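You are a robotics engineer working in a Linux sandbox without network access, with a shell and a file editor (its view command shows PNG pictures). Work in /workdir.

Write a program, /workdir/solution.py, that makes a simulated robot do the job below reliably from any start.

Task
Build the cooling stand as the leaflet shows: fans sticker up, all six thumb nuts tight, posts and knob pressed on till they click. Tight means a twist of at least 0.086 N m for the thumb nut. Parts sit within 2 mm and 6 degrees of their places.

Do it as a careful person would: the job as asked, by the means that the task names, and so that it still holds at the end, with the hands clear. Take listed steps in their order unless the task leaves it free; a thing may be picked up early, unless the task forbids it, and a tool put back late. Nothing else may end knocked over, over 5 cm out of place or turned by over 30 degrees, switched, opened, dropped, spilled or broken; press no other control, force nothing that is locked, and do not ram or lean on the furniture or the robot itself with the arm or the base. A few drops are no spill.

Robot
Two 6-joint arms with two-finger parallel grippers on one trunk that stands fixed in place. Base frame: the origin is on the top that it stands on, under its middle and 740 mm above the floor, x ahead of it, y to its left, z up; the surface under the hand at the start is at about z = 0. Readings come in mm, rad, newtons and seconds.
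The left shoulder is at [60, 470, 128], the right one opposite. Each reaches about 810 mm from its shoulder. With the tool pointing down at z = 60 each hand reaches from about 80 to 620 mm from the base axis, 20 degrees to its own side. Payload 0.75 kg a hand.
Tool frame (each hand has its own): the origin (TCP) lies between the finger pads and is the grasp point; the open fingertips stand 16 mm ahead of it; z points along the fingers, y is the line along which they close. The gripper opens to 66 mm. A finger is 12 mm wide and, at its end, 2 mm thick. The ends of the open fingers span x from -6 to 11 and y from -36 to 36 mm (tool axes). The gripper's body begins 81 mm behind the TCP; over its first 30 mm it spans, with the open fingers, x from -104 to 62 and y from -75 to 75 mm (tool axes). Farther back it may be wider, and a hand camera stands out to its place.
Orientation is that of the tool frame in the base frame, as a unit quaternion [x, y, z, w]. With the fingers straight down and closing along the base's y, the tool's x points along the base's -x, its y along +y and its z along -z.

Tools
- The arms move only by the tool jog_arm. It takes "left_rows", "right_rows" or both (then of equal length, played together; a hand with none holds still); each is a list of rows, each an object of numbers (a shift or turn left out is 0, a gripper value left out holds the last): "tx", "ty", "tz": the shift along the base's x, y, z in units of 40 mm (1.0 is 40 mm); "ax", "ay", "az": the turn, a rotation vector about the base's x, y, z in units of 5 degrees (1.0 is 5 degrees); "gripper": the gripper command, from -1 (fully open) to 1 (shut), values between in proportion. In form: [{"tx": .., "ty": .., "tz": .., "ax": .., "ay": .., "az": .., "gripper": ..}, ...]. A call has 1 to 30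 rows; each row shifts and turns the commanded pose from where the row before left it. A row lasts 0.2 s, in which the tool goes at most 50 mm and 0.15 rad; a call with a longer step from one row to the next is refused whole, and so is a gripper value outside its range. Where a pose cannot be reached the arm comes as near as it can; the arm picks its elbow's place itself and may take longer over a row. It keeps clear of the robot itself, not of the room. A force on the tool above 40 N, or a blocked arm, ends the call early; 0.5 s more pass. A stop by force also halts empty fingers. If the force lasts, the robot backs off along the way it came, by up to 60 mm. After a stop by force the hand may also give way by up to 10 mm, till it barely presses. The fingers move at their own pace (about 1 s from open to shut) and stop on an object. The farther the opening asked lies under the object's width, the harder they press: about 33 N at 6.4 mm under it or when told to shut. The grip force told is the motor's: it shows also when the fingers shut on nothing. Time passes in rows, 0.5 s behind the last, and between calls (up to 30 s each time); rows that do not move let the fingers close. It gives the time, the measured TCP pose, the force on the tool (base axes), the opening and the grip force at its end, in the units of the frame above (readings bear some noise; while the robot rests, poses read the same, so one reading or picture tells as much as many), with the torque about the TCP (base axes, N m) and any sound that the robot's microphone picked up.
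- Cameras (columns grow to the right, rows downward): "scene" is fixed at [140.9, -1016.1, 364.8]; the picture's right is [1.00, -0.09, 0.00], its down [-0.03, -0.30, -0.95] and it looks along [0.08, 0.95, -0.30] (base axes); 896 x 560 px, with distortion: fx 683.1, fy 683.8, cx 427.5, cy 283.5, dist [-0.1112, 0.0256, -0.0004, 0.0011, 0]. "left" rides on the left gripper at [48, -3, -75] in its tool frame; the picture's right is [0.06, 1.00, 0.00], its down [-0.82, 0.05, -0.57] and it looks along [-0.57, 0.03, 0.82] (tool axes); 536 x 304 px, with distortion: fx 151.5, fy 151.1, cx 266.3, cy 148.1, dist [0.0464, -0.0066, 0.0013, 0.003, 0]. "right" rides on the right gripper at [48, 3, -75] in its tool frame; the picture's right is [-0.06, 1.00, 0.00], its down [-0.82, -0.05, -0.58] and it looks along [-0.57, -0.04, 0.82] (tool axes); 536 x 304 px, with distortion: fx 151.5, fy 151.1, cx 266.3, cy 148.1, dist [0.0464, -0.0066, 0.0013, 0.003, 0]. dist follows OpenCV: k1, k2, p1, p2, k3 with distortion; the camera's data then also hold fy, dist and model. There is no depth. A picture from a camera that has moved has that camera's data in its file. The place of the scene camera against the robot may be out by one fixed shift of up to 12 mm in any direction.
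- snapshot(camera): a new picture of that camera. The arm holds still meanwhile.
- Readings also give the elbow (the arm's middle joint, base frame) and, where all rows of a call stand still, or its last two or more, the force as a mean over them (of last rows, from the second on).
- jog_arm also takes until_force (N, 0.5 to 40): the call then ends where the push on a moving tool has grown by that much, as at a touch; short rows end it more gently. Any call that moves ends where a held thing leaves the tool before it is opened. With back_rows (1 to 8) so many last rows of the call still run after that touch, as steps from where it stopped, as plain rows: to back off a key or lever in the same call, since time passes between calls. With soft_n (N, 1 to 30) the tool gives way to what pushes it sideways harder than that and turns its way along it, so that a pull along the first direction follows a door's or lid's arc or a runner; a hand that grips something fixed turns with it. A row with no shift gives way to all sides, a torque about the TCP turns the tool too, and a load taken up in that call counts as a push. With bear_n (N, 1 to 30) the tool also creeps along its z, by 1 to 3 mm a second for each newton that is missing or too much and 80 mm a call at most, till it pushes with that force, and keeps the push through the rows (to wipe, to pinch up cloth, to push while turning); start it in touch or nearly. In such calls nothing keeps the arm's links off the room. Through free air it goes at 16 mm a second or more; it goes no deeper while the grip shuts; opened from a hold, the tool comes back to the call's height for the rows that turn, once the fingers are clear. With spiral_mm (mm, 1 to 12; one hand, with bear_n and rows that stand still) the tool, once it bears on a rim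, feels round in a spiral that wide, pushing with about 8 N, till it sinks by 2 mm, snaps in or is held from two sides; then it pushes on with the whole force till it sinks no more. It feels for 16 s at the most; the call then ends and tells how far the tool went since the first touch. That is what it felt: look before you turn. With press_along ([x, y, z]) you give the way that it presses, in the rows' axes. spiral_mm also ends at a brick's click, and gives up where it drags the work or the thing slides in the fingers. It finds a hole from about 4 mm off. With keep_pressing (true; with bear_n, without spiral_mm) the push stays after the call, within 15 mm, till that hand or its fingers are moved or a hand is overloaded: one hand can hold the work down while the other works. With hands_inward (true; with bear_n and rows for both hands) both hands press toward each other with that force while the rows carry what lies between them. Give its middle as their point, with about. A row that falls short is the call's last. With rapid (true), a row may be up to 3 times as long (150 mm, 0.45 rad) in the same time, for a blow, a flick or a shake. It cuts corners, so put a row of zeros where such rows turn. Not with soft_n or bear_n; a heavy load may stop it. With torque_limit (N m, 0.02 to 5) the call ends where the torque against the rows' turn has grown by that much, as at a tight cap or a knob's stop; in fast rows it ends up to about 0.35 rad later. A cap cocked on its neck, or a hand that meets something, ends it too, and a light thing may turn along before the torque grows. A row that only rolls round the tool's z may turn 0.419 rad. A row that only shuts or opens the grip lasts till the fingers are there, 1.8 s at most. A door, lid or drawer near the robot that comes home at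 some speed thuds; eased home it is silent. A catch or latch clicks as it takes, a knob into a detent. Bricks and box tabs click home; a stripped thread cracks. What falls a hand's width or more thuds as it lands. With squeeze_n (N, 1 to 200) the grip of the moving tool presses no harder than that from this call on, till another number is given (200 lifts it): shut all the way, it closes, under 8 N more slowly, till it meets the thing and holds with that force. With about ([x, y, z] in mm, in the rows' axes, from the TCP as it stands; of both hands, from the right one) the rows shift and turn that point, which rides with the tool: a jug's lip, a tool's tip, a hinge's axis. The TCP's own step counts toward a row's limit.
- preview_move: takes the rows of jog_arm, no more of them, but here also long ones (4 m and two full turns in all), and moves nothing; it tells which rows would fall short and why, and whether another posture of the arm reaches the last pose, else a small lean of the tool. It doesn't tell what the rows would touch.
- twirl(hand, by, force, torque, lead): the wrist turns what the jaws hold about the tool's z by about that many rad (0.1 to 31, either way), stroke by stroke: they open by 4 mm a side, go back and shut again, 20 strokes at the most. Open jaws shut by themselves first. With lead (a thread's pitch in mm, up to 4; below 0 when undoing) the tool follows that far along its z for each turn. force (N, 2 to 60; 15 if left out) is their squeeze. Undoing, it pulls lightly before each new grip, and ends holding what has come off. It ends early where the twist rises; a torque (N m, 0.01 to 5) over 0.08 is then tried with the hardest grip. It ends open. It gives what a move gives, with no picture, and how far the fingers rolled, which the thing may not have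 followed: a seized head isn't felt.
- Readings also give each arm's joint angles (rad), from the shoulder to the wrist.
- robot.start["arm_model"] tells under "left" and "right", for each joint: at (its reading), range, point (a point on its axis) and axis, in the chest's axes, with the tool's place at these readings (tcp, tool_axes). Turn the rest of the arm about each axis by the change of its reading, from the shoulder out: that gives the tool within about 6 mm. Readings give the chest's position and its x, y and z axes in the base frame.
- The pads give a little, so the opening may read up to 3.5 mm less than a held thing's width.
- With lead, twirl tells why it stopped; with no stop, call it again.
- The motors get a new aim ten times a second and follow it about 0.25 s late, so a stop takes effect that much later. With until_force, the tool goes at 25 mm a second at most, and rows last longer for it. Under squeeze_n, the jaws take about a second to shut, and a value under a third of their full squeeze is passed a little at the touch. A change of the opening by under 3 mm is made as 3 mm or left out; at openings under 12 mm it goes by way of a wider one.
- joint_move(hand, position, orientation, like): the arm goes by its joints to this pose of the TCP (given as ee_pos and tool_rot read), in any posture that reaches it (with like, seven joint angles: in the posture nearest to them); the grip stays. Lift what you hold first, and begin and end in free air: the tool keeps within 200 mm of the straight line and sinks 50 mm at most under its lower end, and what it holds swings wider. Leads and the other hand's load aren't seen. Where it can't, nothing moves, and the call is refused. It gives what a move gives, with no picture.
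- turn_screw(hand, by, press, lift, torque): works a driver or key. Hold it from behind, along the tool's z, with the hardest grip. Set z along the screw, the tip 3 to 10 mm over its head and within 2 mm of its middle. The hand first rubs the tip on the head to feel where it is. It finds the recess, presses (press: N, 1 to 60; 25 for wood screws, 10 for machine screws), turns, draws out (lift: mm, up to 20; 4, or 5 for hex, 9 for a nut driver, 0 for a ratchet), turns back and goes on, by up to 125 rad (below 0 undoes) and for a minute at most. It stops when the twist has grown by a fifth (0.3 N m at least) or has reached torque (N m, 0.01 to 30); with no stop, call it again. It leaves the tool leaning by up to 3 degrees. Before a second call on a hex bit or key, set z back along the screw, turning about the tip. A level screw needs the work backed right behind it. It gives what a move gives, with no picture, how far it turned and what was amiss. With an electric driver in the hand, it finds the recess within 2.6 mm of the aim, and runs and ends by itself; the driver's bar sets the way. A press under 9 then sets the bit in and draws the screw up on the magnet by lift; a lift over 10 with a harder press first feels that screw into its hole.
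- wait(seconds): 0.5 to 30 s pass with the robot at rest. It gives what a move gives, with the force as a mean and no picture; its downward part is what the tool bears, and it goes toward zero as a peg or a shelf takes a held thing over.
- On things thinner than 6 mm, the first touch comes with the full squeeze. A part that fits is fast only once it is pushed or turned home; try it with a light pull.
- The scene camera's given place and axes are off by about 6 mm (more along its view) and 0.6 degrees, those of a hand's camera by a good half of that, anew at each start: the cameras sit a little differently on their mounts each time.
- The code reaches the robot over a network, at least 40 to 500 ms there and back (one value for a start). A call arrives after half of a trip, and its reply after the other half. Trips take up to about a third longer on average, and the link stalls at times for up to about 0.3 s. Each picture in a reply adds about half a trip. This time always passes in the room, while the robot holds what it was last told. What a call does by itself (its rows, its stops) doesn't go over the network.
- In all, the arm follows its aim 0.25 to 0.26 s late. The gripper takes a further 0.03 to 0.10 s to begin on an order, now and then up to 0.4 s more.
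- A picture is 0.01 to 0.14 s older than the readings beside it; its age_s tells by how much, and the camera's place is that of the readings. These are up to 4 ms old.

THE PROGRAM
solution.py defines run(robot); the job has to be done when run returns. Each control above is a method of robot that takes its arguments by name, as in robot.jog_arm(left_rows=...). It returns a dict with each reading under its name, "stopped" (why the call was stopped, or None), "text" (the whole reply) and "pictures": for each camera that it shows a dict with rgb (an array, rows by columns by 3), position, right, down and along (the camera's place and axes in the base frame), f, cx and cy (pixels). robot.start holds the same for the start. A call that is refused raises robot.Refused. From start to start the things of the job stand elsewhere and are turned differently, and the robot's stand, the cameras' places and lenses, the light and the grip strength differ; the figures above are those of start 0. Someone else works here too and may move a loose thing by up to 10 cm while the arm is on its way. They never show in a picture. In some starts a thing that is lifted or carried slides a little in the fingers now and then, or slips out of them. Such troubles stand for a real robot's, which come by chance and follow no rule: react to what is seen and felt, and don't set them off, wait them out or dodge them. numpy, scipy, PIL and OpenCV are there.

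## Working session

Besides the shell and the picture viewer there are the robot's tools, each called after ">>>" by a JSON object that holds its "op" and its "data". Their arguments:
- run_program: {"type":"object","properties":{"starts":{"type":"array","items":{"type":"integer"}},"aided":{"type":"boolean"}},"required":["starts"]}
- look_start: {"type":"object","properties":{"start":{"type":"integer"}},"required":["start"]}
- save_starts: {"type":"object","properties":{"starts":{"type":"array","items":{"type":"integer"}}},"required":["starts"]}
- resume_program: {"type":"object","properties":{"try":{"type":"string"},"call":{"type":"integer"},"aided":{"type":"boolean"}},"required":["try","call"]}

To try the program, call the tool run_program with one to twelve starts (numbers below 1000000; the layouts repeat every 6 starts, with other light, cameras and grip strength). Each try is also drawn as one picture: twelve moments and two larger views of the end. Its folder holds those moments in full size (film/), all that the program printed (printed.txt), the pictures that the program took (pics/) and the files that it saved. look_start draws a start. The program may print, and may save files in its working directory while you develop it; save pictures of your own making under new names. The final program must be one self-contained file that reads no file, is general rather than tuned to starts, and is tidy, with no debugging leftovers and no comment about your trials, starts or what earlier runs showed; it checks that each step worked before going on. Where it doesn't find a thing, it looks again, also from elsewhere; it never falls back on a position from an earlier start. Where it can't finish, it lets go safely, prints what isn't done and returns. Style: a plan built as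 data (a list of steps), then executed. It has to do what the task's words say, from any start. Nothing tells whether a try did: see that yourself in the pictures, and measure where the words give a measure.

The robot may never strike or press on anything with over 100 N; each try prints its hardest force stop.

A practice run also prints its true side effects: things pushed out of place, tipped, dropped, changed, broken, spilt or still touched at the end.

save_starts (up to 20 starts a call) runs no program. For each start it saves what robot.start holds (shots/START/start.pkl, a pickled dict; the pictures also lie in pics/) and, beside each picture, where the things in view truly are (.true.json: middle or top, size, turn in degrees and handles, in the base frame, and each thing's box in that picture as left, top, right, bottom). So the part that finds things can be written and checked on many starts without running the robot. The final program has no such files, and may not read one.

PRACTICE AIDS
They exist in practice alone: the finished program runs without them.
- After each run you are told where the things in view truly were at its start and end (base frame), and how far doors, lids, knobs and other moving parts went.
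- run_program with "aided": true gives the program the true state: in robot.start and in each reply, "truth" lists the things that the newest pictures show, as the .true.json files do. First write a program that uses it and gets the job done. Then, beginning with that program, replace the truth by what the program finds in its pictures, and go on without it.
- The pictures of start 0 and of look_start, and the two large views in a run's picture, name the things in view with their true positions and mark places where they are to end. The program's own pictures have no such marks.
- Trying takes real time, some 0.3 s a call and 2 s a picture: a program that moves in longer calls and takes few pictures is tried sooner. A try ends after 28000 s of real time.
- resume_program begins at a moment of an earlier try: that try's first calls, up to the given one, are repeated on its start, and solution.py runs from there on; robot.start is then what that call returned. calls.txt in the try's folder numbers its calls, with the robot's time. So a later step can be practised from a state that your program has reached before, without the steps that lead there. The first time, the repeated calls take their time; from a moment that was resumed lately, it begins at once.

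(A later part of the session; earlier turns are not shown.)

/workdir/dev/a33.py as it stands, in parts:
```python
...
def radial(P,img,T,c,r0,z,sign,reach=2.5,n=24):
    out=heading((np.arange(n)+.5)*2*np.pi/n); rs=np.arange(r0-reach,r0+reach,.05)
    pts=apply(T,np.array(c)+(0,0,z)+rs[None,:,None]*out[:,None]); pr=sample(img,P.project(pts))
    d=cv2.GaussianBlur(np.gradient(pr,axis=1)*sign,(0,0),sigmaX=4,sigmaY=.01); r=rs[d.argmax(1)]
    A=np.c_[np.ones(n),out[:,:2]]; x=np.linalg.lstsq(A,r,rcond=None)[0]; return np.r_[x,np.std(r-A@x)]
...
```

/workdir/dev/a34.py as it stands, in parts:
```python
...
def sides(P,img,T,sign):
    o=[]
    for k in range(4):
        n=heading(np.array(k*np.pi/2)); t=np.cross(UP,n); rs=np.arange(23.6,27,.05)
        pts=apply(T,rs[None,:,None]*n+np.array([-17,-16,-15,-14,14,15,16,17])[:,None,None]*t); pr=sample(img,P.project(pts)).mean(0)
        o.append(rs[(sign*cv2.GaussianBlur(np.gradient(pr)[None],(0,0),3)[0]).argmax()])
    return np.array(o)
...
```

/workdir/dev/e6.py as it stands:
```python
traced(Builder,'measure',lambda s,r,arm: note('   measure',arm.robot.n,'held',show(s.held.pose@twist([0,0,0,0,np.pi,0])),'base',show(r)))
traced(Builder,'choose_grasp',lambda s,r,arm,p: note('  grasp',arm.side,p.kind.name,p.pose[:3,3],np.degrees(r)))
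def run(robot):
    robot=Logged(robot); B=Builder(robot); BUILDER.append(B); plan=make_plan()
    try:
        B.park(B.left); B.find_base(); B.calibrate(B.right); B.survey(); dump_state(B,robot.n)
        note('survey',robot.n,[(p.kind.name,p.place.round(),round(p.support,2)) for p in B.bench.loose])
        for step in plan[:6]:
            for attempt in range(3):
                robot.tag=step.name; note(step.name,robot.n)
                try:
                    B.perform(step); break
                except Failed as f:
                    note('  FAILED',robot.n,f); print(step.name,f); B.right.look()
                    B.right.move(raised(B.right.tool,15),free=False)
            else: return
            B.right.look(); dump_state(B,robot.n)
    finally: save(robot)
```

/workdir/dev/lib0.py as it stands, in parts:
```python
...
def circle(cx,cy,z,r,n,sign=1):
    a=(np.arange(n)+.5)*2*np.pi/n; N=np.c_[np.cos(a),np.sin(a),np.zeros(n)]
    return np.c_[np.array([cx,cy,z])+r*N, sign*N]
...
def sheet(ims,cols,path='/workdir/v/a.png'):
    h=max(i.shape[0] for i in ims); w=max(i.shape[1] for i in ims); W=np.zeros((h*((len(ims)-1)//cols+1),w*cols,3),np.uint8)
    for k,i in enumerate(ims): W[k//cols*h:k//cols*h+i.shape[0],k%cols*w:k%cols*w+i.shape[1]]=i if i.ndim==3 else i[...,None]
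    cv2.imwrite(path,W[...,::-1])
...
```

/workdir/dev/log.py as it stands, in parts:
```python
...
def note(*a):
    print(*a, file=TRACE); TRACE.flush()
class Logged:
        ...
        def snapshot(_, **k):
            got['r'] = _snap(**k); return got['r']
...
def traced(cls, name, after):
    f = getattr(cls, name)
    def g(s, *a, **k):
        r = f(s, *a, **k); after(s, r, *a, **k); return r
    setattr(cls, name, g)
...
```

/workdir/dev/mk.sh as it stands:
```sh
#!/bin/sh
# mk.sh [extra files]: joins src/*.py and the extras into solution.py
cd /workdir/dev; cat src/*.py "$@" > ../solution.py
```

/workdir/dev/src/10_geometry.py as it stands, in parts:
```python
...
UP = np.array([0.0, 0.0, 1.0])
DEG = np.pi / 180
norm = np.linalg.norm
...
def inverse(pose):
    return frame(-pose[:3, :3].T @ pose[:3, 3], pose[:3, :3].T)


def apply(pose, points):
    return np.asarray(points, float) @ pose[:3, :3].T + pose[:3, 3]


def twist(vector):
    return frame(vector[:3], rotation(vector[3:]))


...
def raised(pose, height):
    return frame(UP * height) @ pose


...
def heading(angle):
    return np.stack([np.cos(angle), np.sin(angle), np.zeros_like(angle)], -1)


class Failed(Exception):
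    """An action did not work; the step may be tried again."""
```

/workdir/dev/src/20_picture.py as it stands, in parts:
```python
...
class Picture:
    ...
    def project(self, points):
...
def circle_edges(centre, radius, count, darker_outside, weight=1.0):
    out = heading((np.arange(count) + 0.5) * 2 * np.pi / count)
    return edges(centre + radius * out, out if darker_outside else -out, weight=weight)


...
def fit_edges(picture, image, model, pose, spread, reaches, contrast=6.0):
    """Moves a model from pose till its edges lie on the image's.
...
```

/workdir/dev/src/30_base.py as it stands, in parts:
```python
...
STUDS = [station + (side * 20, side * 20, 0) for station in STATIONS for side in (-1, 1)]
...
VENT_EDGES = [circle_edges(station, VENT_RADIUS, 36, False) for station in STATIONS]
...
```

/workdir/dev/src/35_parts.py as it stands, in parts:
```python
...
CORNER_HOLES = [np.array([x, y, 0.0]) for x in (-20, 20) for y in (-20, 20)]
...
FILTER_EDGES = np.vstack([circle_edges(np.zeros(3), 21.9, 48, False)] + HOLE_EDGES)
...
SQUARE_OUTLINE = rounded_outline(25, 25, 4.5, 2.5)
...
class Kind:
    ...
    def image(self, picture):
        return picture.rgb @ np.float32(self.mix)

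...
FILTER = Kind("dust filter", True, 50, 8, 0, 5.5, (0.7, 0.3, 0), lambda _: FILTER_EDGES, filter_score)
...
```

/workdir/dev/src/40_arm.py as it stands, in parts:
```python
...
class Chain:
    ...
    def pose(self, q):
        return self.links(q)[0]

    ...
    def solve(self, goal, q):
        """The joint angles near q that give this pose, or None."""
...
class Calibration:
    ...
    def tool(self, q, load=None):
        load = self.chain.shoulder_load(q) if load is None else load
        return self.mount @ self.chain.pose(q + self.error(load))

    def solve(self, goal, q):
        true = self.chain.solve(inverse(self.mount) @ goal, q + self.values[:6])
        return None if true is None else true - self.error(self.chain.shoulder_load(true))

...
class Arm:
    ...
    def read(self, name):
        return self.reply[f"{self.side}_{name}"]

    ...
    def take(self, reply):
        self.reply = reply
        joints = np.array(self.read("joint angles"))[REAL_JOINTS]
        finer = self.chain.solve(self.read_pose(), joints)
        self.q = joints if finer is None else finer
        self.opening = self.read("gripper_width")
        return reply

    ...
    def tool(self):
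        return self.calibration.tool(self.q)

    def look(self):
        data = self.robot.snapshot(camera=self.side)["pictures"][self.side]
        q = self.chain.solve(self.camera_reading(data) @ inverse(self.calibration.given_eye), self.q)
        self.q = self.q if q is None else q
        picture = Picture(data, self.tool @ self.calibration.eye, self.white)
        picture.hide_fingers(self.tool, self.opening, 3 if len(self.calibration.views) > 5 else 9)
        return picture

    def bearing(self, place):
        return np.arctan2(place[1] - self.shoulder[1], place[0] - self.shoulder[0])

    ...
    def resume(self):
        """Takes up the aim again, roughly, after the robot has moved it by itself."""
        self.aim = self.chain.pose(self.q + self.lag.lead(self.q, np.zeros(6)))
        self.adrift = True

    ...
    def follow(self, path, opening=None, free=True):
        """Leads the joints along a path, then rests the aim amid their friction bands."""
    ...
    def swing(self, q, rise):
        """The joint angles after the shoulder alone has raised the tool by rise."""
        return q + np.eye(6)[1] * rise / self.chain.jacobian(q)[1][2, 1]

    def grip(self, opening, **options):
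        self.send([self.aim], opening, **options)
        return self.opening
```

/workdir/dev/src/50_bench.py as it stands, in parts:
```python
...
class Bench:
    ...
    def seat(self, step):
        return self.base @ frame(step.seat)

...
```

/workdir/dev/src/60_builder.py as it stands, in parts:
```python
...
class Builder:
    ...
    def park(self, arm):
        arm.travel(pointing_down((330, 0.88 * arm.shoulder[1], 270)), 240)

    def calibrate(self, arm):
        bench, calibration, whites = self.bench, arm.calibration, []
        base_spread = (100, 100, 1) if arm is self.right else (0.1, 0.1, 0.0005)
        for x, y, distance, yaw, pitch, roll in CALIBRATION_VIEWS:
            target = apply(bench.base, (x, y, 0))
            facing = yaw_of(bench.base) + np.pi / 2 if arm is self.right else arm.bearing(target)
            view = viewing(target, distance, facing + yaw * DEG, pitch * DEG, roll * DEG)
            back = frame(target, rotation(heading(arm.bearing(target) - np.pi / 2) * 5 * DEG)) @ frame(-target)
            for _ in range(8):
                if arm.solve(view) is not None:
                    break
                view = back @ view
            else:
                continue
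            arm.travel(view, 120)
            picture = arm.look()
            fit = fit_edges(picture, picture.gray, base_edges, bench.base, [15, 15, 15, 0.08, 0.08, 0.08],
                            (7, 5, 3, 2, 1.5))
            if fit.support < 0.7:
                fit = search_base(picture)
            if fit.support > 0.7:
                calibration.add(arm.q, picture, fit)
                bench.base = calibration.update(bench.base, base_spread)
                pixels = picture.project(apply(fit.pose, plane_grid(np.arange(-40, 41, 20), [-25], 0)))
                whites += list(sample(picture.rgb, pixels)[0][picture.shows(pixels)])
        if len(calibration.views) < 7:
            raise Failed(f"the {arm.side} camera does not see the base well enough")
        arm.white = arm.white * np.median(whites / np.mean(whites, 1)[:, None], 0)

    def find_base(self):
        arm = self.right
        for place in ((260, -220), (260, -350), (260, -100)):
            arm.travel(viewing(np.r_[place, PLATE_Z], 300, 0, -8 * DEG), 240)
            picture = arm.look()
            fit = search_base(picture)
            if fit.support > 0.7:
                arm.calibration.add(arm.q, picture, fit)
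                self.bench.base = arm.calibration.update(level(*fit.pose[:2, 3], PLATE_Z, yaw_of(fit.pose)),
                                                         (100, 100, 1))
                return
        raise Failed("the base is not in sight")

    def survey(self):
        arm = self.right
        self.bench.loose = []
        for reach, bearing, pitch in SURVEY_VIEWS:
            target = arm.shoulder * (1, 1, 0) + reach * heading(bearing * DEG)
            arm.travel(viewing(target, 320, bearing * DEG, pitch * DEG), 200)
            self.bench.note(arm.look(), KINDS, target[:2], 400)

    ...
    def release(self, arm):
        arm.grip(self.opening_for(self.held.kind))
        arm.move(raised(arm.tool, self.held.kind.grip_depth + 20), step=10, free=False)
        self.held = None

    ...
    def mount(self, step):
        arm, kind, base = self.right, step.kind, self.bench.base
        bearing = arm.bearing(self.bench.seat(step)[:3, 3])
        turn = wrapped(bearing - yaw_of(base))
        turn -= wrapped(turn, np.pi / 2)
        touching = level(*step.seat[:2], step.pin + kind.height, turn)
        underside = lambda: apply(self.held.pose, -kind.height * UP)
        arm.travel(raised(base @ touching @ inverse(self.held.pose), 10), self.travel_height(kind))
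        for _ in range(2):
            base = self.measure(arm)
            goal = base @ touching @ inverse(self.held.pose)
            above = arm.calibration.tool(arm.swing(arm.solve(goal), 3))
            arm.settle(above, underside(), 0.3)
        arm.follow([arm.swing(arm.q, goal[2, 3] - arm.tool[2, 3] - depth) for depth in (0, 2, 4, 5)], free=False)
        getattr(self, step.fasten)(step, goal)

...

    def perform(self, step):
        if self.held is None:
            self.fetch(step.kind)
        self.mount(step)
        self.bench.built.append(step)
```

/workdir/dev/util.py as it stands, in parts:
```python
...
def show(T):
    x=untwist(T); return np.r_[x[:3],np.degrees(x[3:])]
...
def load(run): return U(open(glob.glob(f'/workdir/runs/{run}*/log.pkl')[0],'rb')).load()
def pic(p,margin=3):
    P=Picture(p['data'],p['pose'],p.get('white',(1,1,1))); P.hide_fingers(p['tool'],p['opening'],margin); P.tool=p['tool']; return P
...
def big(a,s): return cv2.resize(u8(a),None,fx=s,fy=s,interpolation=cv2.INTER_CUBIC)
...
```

View /workdir/v/a.png

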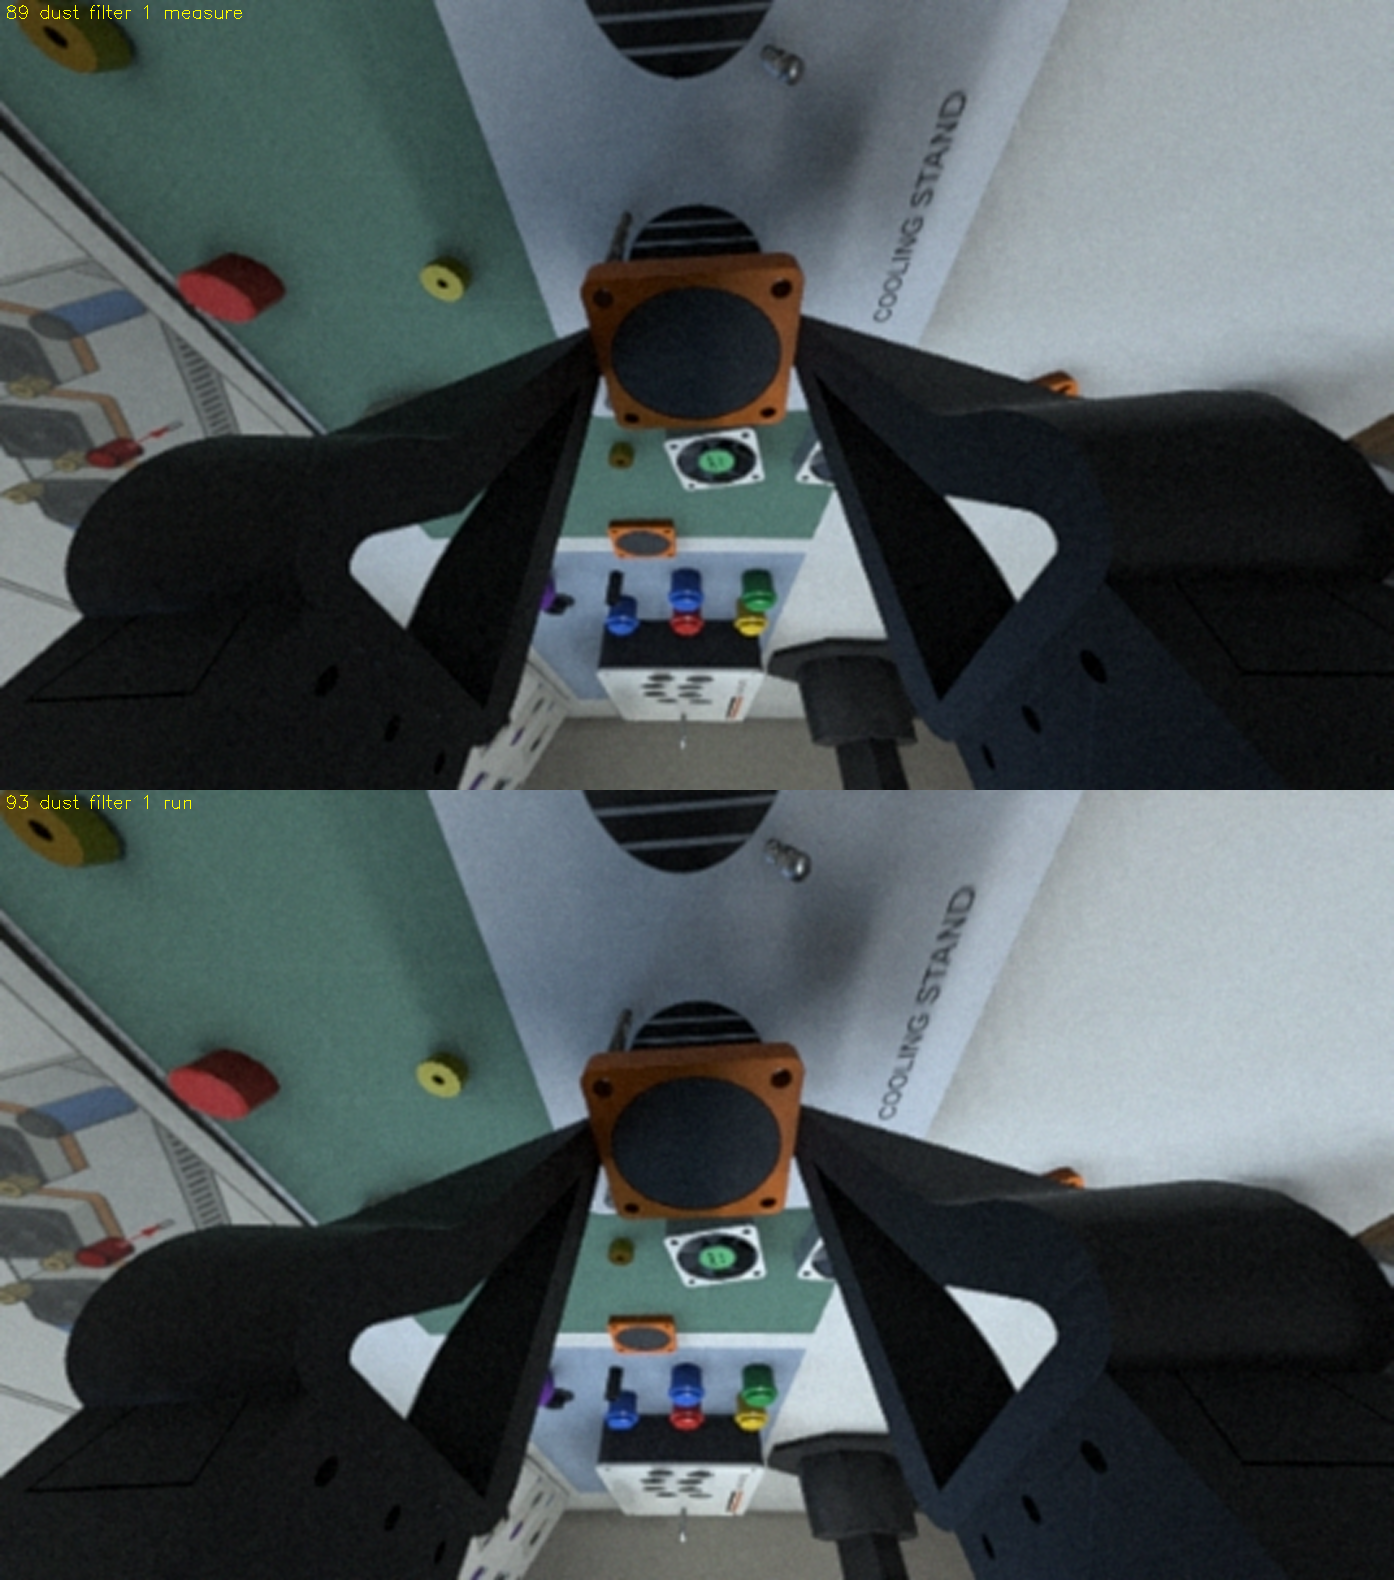

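```bash
cd /workdir/dev; cat > a35.py <<'E'
from util import *
exec(open('a34.py').read().split('for s in range(20')[0])
D=load('010_start1'); ims=[]
for p in D['pics']:
    if p['n'] not in (85,89,93,96,102,106): continue
    P=pic(p); H=p['held'][1]; T=p['tool']@H; img=FILTER.image(P); F=twist([0,0,0,0,np.pi,0])
    o=f"{p['n']} "
    for name,model in (('all',FILTER_EDGES),('holes',np.vstack([circle_edges(h,2.15,24,False) for h in CORNER_HOLES]))):
        for sp in ((3,1,3,.003,.003,.02),(3,1,3,.05,.05,.02)):
            f=fit_edges(P,img,lambda _:model,T,sp,(3,2,1.5),4); o+=f"\n   {name} {show(inverse(T)@f.pose)} {f.support:.2f}"
    print(o); print('   vent',radial(P,img,f.pose,(0,0,0),22,0,1),'holes',[radial(P,img,f.pose,h,2.2,0,1,1.2)[:3] for h in CORNER_HOLES],sides(P,P.rgb[...,0]-P.rgb[...,2],f.pose,-1))
    if p['n'] in (85,93):
        s=7; u,v=P.project(T[:3,3]); u0,v0=int(u)-55,int(v)-125; im=big(P.rgb[v0:v0+165,u0:u0+110]*1.3,s)
        def dot(X,c):
            for a in P.project(X): cv2.circle(im,(int((a[0]-u0+.5)*s),int((a[1]-v0+.5)*s)),1,c,-1)
        dot(apply(T,FILTER_EDGES[:,:3]),(0,255,0)); dot(apply(T,SQUARE_OUTLINE[0]),(0,255,0))
        for st in STUDS:
            for z in (0,17,34): dot(apply(p['base'],circle_edges(st+z*UP,2,16,0)[:,:3]),(255,0,0))
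        for e in VENT_EDGES: dot(apply(p['base'],e[:,:3]),(255,255,0))
        ims.append(im)
sheet(ims,2)
E
python a35.py
```

```text
85 
   all [-0.56  0.69 -0.44 -0.01  0.07 -0.1 ] 1.00
   all [-0.72  0.71 -0.2  -0.1   0.49 -0.15] 1.00
   holes [-0.49  0.68 -0.49  0.01  0.13 -0.11] 0.99
   holes [-0.63  0.71 -0.28  0.01  0.6  -0.12] 1.00
   vent [21.98 -0.04 -0.    0.17] holes [array([2.2 , 0.05, 0.02]), array([ 2.24, -0.01, -0.  ]), array([2.08, 0.03, 0.03]), array([ 2.13, -0.01,  0.03])] [24.1  24.8  25.15 24.35]
89 
   all [ 0.26  0.03 -0.35 -0.04  0.03 -0.11] 1.00
   all [ 0.19  0.04 -0.24 -0.27  0.27 -0.14] 1.00
   holes [ 0.33  0.03 -0.4  -0.04  0.1  -0.09] 1.00
   holes [ 0.23  0.04 -0.26 -0.25  0.46 -0.13] 1.00
   vent [21.95 -0.05  0.    0.13] holes [array([2.28, 0.01, 0.04]), array([ 2.23, -0.06, -0.02]), array([ 2.01, -0.  , -0.01]), array([ 2.08, -0.03, -0.  ])] [25.2  24.85 25.2  24.15]
93 
   all [ 0.1  -0.01 -0.17 -0.03  0.    0.05] 1.00
   all [ 0.1  -0.   -0.17 -0.2   0.01 -0.01] 1.00
   holes [ 0.22 -0.03 -0.28  0.01  0.06  0.06] 1.00
   holes [ 0.17 -0.03 -0.22  0.05  0.23  0.08] 1.00
   vent [21.93 -0.04  0.04  0.18] holes [array([2.21, 0.  , 0.02]), array([ 2.23, -0.04,  0.  ]), array([2.04, 0.06, 0.02]), array([ 2.08,  0.1 , -0.  ])] [25.15 24.7  25.2  24.45]
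96 
   all [ 0.1  -0.03 -0.18 -0.02  0.02  0.05] 1.00
   all [ 0.06 -0.02 -0.13 -0.1   0.11  0.02] 1.00
   holes [ 0.11 -0.06 -0.18  0.04  0.06  0.06] 1.00
   holes [ 0.07 -0.06 -0.14  0.22  0.22  0.12] 1.00
   vent [21.91  0.01  0.05  0.18] holes [array([ 2.16, -0.04, -0.01]), array([ 2.23, -0.  ,  0.  ]), array([2.03, 0.09, 0.06]), array([ 1.99,  0.05, -0.08])] [25.1  24.75 25.1  24.2 ]
102 
   all [ 0.11 -0.   -0.16 -0.02 -0.02  0.  ] 1.00
   all [ 0.14  0.01 -0.19 -0.17 -0.09 -0.05] 1.00
   holes [ 0.23  0.01 -0.27  0.    0.02  0.02] 1.00
   holes [ 0.21  0.01 -0.24  0.03  0.11  0.03] 1.00
   vent [21.94 -0.03 -0.03  0.15] holes [array([ 2.2 , -0.01,  0.01]), array([ 2.24, -0.02, -0.02]), array([ 2.  , -0.01,  0.01]), array([ 2.06,  0.08, -0.03])] [25.2  24.7  25.55 24.35]
106 
   all [ 0.06 -0.01 -0.09 -0.02 -0.03 -0.02] 1.00
   all [ 0.13 -0.01 -0.21 -0.12 -0.25 -0.05] 1.00
   holes [ 0.23 -0.   -0.27  0.   -0.03  0.03] 1.00
   holes [ 0.25 -0.01 -0.3  -0.   -0.12  0.02] 1.00
   vent [21.97 -0.05 -0.02  0.17] holes [array([ 2.24, -0.01,  0.02]), array([ 2.23, -0.02, -0.  ]), array([ 2.01,  0.02, -0.02]), array([2.08, 0.06, 0.01])] [25.15 24.7  25.1  24.5 ]
```

View /workdir/v/a.png

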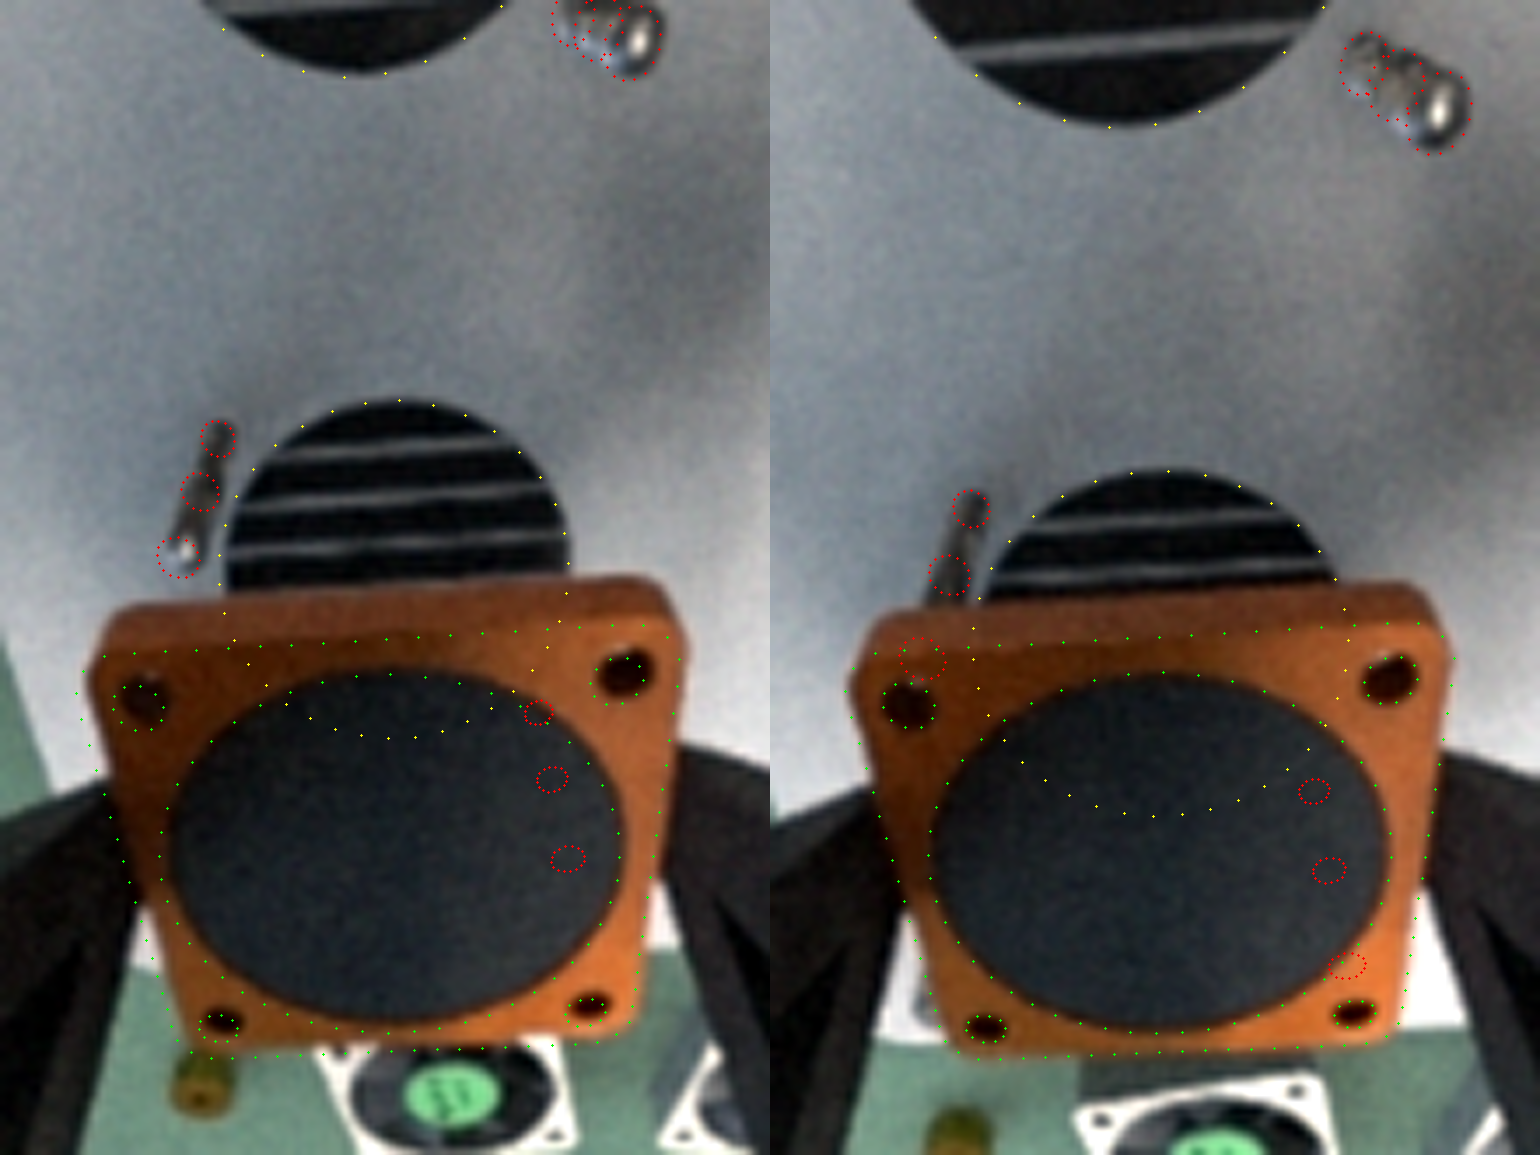

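```bash
cd /workdir/dev; cat > ../solution.py <<'E'
def run(robot):
    def p(tag,r): print(tag,r['t'],r['right_ee_pos'],r['right_wrist_force'],r['stopped'],{k:v for k,v in r.items() if not k.startswith(('left','chest','right_','truth','text','pictures','stopped')) and k!='t'})
    for k in range(6): p('down',robot.jog_arm(right_rows=[dict(tz=-0.075),{},{}]))
    r=robot.jog_arm(right_rows=[{}]*5,bear_n=8,spiral_mm=2); p('spiral',r); print([l for l in r['text'].split('\n') if not l.startswith(('left','right_','chest'))])
E
tail -3 ../runs/010_start1/calls.txt; sed -n 92,93p ../runs/010_start1/calls.txt | cut -c1-200
```

```text
105 203.8 s jog_arm
106 204.0 s snapshot
107 205.5 s jog_arm
92 187.4 s jog_arm
93 187.5 s snapshot
```

>>> {"op": "resume_program", "data": {"try": "010_start1", "call": 92, "aided": true}}

```text
start 1: the program ran to its end; ended at 199 s after 7 calls; force stops 0; side effects: cs filter1 is still touched; picture: runs/011_start1/film.png
truly, at the start (base frame, mm): cooling stand base middle [258.0, -204.0, 31.0], turned -87.0 degrees; dust filter middle [95.0, -29.0, 4.0], turned -55.0 degrees; white fan middle [179.0, -5.0, 8.0], turned -99.0 degrees; finger guard middle [269.0, -416.0, 11.0], turned -96.0 degrees; dust filter middle [212.0, 108.0, 4.0], turned -75.0 degrees; white fan middle [256.0, -3.0, 8.0], turned -76.0 degrees; finger guard middle [351.0, -425.0, 11.0], turned -96.0 degrees; dust filter middle [308.0, 114.0, 4.0], turned -89.0 degrees; white fan middle [414.0, -20.0, 8.0], turned -74.0 degrees; finger guard middle [432.0, -434.0, 11.0], turned -96.0 degrees; thumb nut middle [312.0, 1.0, 6.0], turned 90.0 degrees; thumb nut middle [434.0, -184.0, 6.0], turned 111.0 degrees; thumb nut middle [367.0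, -115.0, 6.0], turned 115.0 degrees; thumb nut middle [431.0, -243.0, 6.0], turned 63.0 degrees; thumb nut middle [377.0, -239.0, 6.0], turned 102.0 degrees; thumb nut middle [393.0, -282.0, 6.0], turned 78.0 degrees
truly, at the end (base frame, mm): cooling stand base middle [258.0, -204.0, 31.0], turned -87.0 degrees; dust filter middle [95.0, -29.0, 4.0], turned -55.0 degrees; white fan middle [179.0, -5.0, 8.0], turned -99.0 degrees; finger guard middle [269.0, -416.0, 11.0], turned -96.0 degrees; dust filter middle [269.0, -128.0, 34.0], turned -87.0 degrees; white fan middle [256.0, -3.0, 8.0], turned -76.0 degrees; finger guard middle [351.0, -425.0, 11.0], turned -96.0 degrees; dust filter middle [308.0, 114.0, 4.0], turned -89.0 degrees; white fan middle [414.0, -20.0, 8.0], turned -74.0 degrees; finger guard middle [432.0, -434.0, 11.0], turned -96.0 degrees; thumb nut middle [312.0, 1.0, 6.0], turned 90.0 degrees; thumb nut middle [434.0, -184.0, 6.0], turned 111.0 degrees; thumb nut middle [367.0, -115.0, 6.0], turned 115.0 degrees; thumb nut middle [431.0, -243.0, 6.0], turned 63.0 degrees; thumb nut middle [377.0, -239.0, 6.0], turned 102.0 degrees; thumb nut middle [393.0, -282.0, 6.0], turned 78.0 degrees
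down 188.6 [265.6, -124.8, 81.3] [-1.6, -2.4, 8.2] None {"right joints allow a turn about the tool's z of": [3.665, -2.269]}
down 189.8 [265.6, -124.8, 81.0] [-3.5, -4.1, 12.1] None {"right joints allow a turn about the tool's z of": [3.665, -2.269]}
down 191.1 [265.6, -124.5, 80.1] [-4.1, -4.2, 17.7] None {"right joints allow a turn about the tool's z of": [3.665, -2.269]}
down 192.3 [265.5, -124.5, 72.0] [0.3, -1.0, 9.5] None {"right joints allow a turn about the tool's z of": [3.665, -2.269]}
down 193.6 [265.5, -124.8, 70.3] [-0.5, -2.3, 11.0] None {"right joints allow a turn about the tool's z of": [3.665, -2.269]}
down 194.8 [265.6, -124.7, 66.3] [-0.5, -1.9, 10.5] None {"right joints allow a turn about the tool's z of": [3.665, -2.269]}
spiral 199.0 [265.6, -124.5, 49.9] [-2.8, -2.5, -0.8] stopped in row 5 (right hand): it sank and bears again, or is held from two sides; the commanded pose is now the measured one {"right joints allow a turn about the tool's z of": [3.665, -2.269], 'the right tool went since the first touch': [0.0, 0.2, -13.6]}
['t: 199.0', "right joints allow a turn about the tool's z of: [3.665, -2.269]", 'the right tool went since the first touch: [0.0, 0.2, -13.6]', 'stopped in row 5 (right hand): it sank and bears again, or is held from two sides; the commanded pose is now the measured one']
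```

```bash
cd /workdir/dev; cat > ../solution.py <<'E'
def run(robot):
    def p(tag,r): print(tag,r['t'],r['right_ee_pos'],r['right_wrist_force'],r['stopped'],r.get('the right tool went since the first touch'),[t['centre'] for t in r.get('truth',[]) if t['centre'][2]>25])
    r=robot.jog_arm(right_rows=[{}]*5,bear_n=8,spiral_mm=1.5); p('spiral',r)
    for k in range(3): p('down',robot.jog_arm(right_rows=[dict(tz=-0.075),{},{}]))
    p('open',robot.jog_arm(right_rows=[dict(gripper=-1)]))
    p('up',robot.jog_arm(right_rows=[dict(tz=.4)]*2))
    robot.snapshot(camera='right')
E
cat > /workdir/dev/short.txt <<'E'
E
```

```text
(no output)
```

>>> {"op": "resume_program", "data": {"try": "010_start1", "call": 92, "aided": true}}

```text
start 1: the program ran to its end; ended at 209 s after 7 calls; force stops 0; side effects: none; picture: runs/012_start1/film.png
truly, at the start (base frame, mm): cooling stand base middle [258.0, -204.0, 31.0], turned -87.0 degrees; dust filter middle [95.0, -29.0, 4.0], turned -55.0 degrees; white fan middle [179.0, -5.0, 8.0], turned -99.0 degrees; finger guard middle [269.0, -416.0, 11.0], turned -96.0 degrees; dust filter middle [212.0, 108.0, 4.0], turned -75.0 degrees; white fan middle [256.0, -3.0, 8.0], turned -76.0 degrees; finger guard middle [351.0, -425.0, 11.0], turned -96.0 degrees; dust filter middle [308.0, 114.0, 4.0], turned -89.0 degrees; white fan middle [414.0, -20.0, 8.0], turned -74.0 degrees; finger guard middle [432.0, -434.0, 11.0], turned -96.0 degrees; thumb nut middle [312.0, 1.0, 6.0], turned 90.0 degrees; thumb nut middle [434.0, -184.0, 6.0], turned 111.0 degrees; thumb nut middle [367.0, -115.0, 6.0], turned 115.0 degrees; thumb nut middle [431.0, -243.0, 6.0], turned 63.0 degrees; thumb nut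 middle [377.0, -239.0, 6.0], turned 102.0 degrees; thumb nut middle [393.0, -282.0, 6.0], turned 78.0 degrees
truly, at the end (base frame, mm): cooling stand base middle [258.0, -203.0, 31.0], turned -87.0 degrees; dust filter middle [95.0, -29.0, 4.0], turned -55.0 degrees; white fan middle [179.0, -5.0, 8.0], turned -99.0 degrees; finger guard middle [269.0, -416.0, 11.0], turned -96.0 degrees; dust filter middle [269.0, -127.0, 32.0], turned -87.0 degrees; white fan middle [256.0, -3.0, 8.0], turned -76.0 degrees; finger guard middle [351.0, -425.0, 11.0], turned -96.0 degrees; dust filter middle [308.0, 114.0, 4.0], turned -89.0 degrees; white fan middle [414.0, -20.0, 8.0], turned -74.0 degrees; finger guard middle [432.0, -434.0, 11.0], turned -96.0 degrees; thumb nut middle [312.0, 1.0, 6.0], turned 90.0 degrees; thumb nut middle [434.0, -184.0, 6.0], turned 111.0 degrees; thumb nut middle [367.0, -115.0, 6.0], turned 115.0 degrees; thumb nut middle [431.0, -243.0, 6.0], turned 63.0 degrees; thumb nut middle [377.0, -239.0, 6.0], turned 102.0 degrees; thumb nut middle [393.0, -282.0, 6.0], turned 78.0 degrees
spiral 203.0 [266.0, -123.3, 47.2] [0.4, 2.4, 4.5] stopped in row 5 (right hand): it sank and bears again, or is held from two sides; the commanded pose is now the measured one [0.3, 1.4, -33.9] [[258.0, -203.0, 31.0], [269.0, -127.0, 32.0]]
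down 204.3 [266.1, -123.4, 47.2] [1.1, 2.9, 10.6] None None [[258.0, -203.0, 31.0], [269.0, -127.0, 32.0]]
down 205.5 [266.1, -123.4, 47.0] [0.8, 2.7, 15.9] None None [[258.0, -203.0, 31.0], [269.0, -127.0, 32.0]]
down 206.8 [266.1, -123.4, 47.0] [-1.9, -2.9, 20.5] None None [[258.0, -203.0, 31.0], [269.0, -127.0, 32.0]]
open 207.8 [266.9, -120.2, 46.9] [0.8, 1.8, 15.4] None None [[258.0, -203.0, 31.0], [269.0, -127.0, 32.0]]
up 208.8 [263.7, -125.4, 58.0] [-0.7, -1.7, -10.6] None None [[258.0, -203.0, 31.0], [269.0, -127.0, 32.0]]
```

```bash
cd /workdir/dev; python - <<'E'
p='src/40_arm.py'; s=open(p).read()
s=s.replace('''    def grip(self, opening, **options):''','''    def bear(self, force, rows=5, **options):
        """Lets the robot press the tool straight down, by feel."""
        lower = self.calibration.solve(raised(self.tool, -20), self.q)
        way = self.chain.pose(lower)[:3, 3] - self.chain.pose(self.q)[:3, 3]
        reply = self.take(self.robot.jog_arm(**{self.side + "_rows": [{} for _ in range(rows)]}, bear_n=force,
                                             press_along=(way / norm(way)).tolist(), **options))
        self.resume()
        return reply

    def grip(self, opening, **options):''')
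open(p,'w').write(s)
p='src/60_builder.py'; s=open(p).read()
s=s.replace("270)), 240)","270)), 150)").replace("300, 0, -8 * DEG), 240)","300, 0, -8 * DEG), 150)").replace("pitch * DEG), 200)","pitch * DEG), 150)")
s=s.replace('''            target = apply(bench.base, (x, y, 0))
''','''            target = apply(bench.base, (x, y, 0))
            target -= max(norm((target - arm.shoulder)[:2]) - 620, 0) * heading(arm.bearing(target))
''').replace("for _ in range(8):\n                if arm.solve(view)","for _ in range(10):\n                if arm.solve(view)")
old=s[s.index("        arm.follow([arm.swing(arm.q, goal[2, 3]"):s.index("    def perform")]
new='''        arm.follow([arm.swing(arm.q, goal[2, 3] - arm.tool[2, 3] - depth) for depth in (0, 2)], free=False)
        getattr(self, step.fasten)(step, goal)

    def slide_down(self, step, touching):
        arm = self.right
        arm.bear(8, spiral_mm=1.5)
        travel = step.pin - step.seat[2] + step.kind.height - max(step.kind.grip_depth - step.kind.height, 0)
        note('   short', travel - (touching[2, 3] - arm.tool[2, 3]))
        if arm.tool[2, 3] > touching[2, 3] - 4:
            raise Failed(f"the {step.kind.name} did not go over its studs")
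        self.release(arm)

    def screw_down(self, step, touching):
        arm = self.right
        note('   nut at', arm.tool[2, 3] - touching[2, 3])
        arm.bear(4)
        note('   nut at', arm.tool[2, 3] - touching[2, 3])
        arm.look()
        for _ in range(4):
            arm.take(arm.robot.twirl(hand=arm.side, by=31, lead=0.7, torque=0.12))
            arm.resume()
            note('   twirl', arm.robot.n, arm.tool[:3, 3] - touching[:3, 3], brief(arm.reply))
            if arm.reply["stopped"]:
                break
        arm.look()
        self.release(arm)

    def press_home(self, step, touching):
        arm = self.right
        arm.bear(28, spiral_mm=1.5)
        note('   pressed', arm.tool[2, 3] - touching[2, 3])
        arm.look()
        self.release(arm)

'''
s=s.replace(old,new)
open(p,'w').write(s)
E
cat >> log.py <<'E'
def brief(r): return {k: v for k, v in r.items() if k not in ('truth', 'text', 'pictures', 'right_tool_rot', 'right_elbow', 'right_joint angles', 'right_ee_pos') and not k.startswith(('left', 'chest', 'right joints')) and v is not None}
traced(Arm, 'bear', lambda s, r, force, *a, **k: note('   bear', s.robot.n, force, brief(r)))
E
sed -i 's/plan\[:6\]/plan/; s/range(3):/range(4):/' e6.py
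./mk.sh log.py e6.py
```

```text
(no output)
```

>>> {"op": "run_program", "data": {"starts": [0,1], "aided": true}}

```text
start 0: the program ran to its end; ended at 515 s after 262 calls; force stops 0; side effects: cs fan2 is still touched; picture: runs/013_start0/film.png
truly, at the start (base frame, mm): cooling stand base middle [274.0, -206.0, 31.0], turned -85.0 degrees; dust filter middle [198.0, 60.0, 4.0], turned -81.0 degrees; white fan middle [104.0, -21.0, 8.0], turned -71.0 degrees; finger guard middle [268.0, -420.0, 11.0], turned -84.0 degrees; dust filter middle [309.0, 107.0, 4.0], turned -69.0 degrees; white fan middle [280.0, 4.0, 8.0], turned -89.0 degrees; finger guard middle [349.0, -411.0, 11.0], turned -84.0 degrees; dust filter middle [406.0, 96.0, 4.0], turned -80.0 degrees; white fan middle [421.0, -31.0, 8.0], turned -92.0 degrees; finger guard middle [431.0, -402.0, 11.0], turned -84.0 degrees; thumb nut middle [419.0, -179.0, 6.0], turned 127.0 degrees; thumb nut middle [399.0, -93.0, 6.0], turned 96.0 degrees; thumb nut middle [384.0, -168.0, 6.0], turned 99.0 degrees; thumb nut middle [405.0, -246.0, 6.0], turned 80.0 degrees; thumb nut middle [447.0, -247.0, 6.0], turned 80.0 degrees; thumb nut middle [422.0, -313.0, 6.0], turned 66.0 degrees
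truly, at the end (base frame, mm): cooling stand base middle [274.0, -206.0, 31.0], turned -85.0 degrees; dust filter middle [282.0, -130.0, 32.0], turned -84.0 degrees; white fan middle [104.0, -21.0, 8.0], turned -71.0 degrees; finger guard middle [268.0, -420.0, 11.0], turned -84.0 degrees; dust filter middle [289.0, -204.0, 32.0], turned -85.0 degrees; white fan middle [282.0, -129.0, 44.0], turned -85.0 degrees; finger guard middle [349.0, -411.0, 11.0], turned -84.0 degrees; dust filter middle [296.0, -278.0, 32.0], turned -85.0 degrees; white fan middle [289.0, -206.0, 92.0], turned -175.0 degrees; finger guard middle [431.0, -402.0, 11.0], turned -84.0 degrees; thumb nut middle [419.0, -179.0, 6.0], turned 127.0 degrees; thumb nut middle [399.0, -93.0, 6.0], turned 96.0 degrees; thumb nut middle [384.0, -168.0, 6.0], turned 99.0 degrees; thumb nut middle [405.0, -246.0, 6.0], turned 80.0 degrees; thumb nut middle [447.0, -247.0, 6.0], turned 80.0 degrees; thumb nut middle [422.0, -313.0, 6.0], turned 66.0 degrees
dust filter 3 the dust filter is not where it was
fan 2 the fan is not seen in the fingers
fan 2 the fan is not seen in the fingers
fan 2 the fan is not seen in the fingers
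fan 2 the fan is not seen in the fingers

start 1: the program ran to its end; ended at 883 s after 459 calls; force stops 0; side effects: cs nut4 is still touched; picture: runs/013_start1/film.png
truly, at the start (base frame, mm): cooling stand base middle [258.0, -204.0, 31.0], turned -87.0 degrees; dust filter middle [95.0, -29.0, 4.0], turned -55.0 degrees; white fan middle [179.0, -5.0, 8.0], turned -99.0 degrees; finger guard middle [269.0, -416.0, 11.0], turned -96.0 degrees; dust filter middle [212.0, 108.0, 4.0], turned -75.0 degrees; white fan middle [256.0, -3.0, 8.0], turned -76.0 degrees; finger guard middle [351.0, -425.0, 11.0], turned -96.0 degrees; dust filter middle [308.0, 114.0, 4.0], turned -89.0 degrees; white fan middle [414.0, -20.0, 8.0], turned -74.0 degrees; finger guard middle [432.0, -434.0, 11.0], turned -96.0 degrees; thumb nut middle [312.0, 1.0, 6.0], turned 90.0 degrees; thumb nut middle [434.0, -184.0, 6.0], turned 111.0 degrees; thumb nut middle [367.0, -115.0, 6.0], turned 115.0 degrees; thumb nut middle [431.0, -243.0, 6.0], turned 63.0 degrees; thumb nut middle [377.0, -239.0, 6.0], turned 102.0 degrees; thumb nut middle [393.0, -282.0, 6.0], turned 78.0 degrees
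truly, at the end (base frame, mm): cooling stand base middle [258.0, -204.0, 31.0], turned -87.0 degrees; dust filter middle [274.0, -202.0, 32.0], turned 4.0 degrees; white fan middle [269.0, -127.0, 43.0], turned -87.0 degrees; finger guard middle [274.0, -202.0, 52.0], turned 3.0 degrees; dust filter middle [269.0, -127.0, 32.0], turned 3.0 degrees; white fan middle [278.0, -277.0, 43.0], turned -87.0 degrees; finger guard middle [269.0, -127.0, 52.0], turned 3.0 degrees; dust filter middle [278.0, -277.0, 32.0], turned -86.0 degrees; white fan middle [274.0, -202.0, 43.0], turned 3.0 degrees; finger guard middle [278.0, -277.0, 52.0], turned -87.0 degrees; thumb nut middle [312.0, 1.0, 6.0], turned 90.0 degrees; thumb nut middle [434.0, -184.0, 6.0], turned 111.0 degrees; thumb nut middle [367.0, -115.0, 6.0], turned 115.0 degrees; thumb nut middle [431.0, -243.0, 6.0], turned 63.0 degrees; thumb nut middle [248.0, -107.0, 91.0], turned 161.0 degrees; thumb nut middle [393.0, -282.0, 6.0], turned 78.0 degrees
dust filter 3 the dust filter did not go over its studs
fan 1 the fan did not go over its studs
fan 2 the fan did not go over its studs
thumb nut 1 the thumb nut is not seen in the fingers
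thumb nut 1 the thumb nut is not seen in the fingers
thumb nut 1 the thumb nut is not seen in the fingers
thumb nut 1 the thumb nut is not seen in the fingers
```

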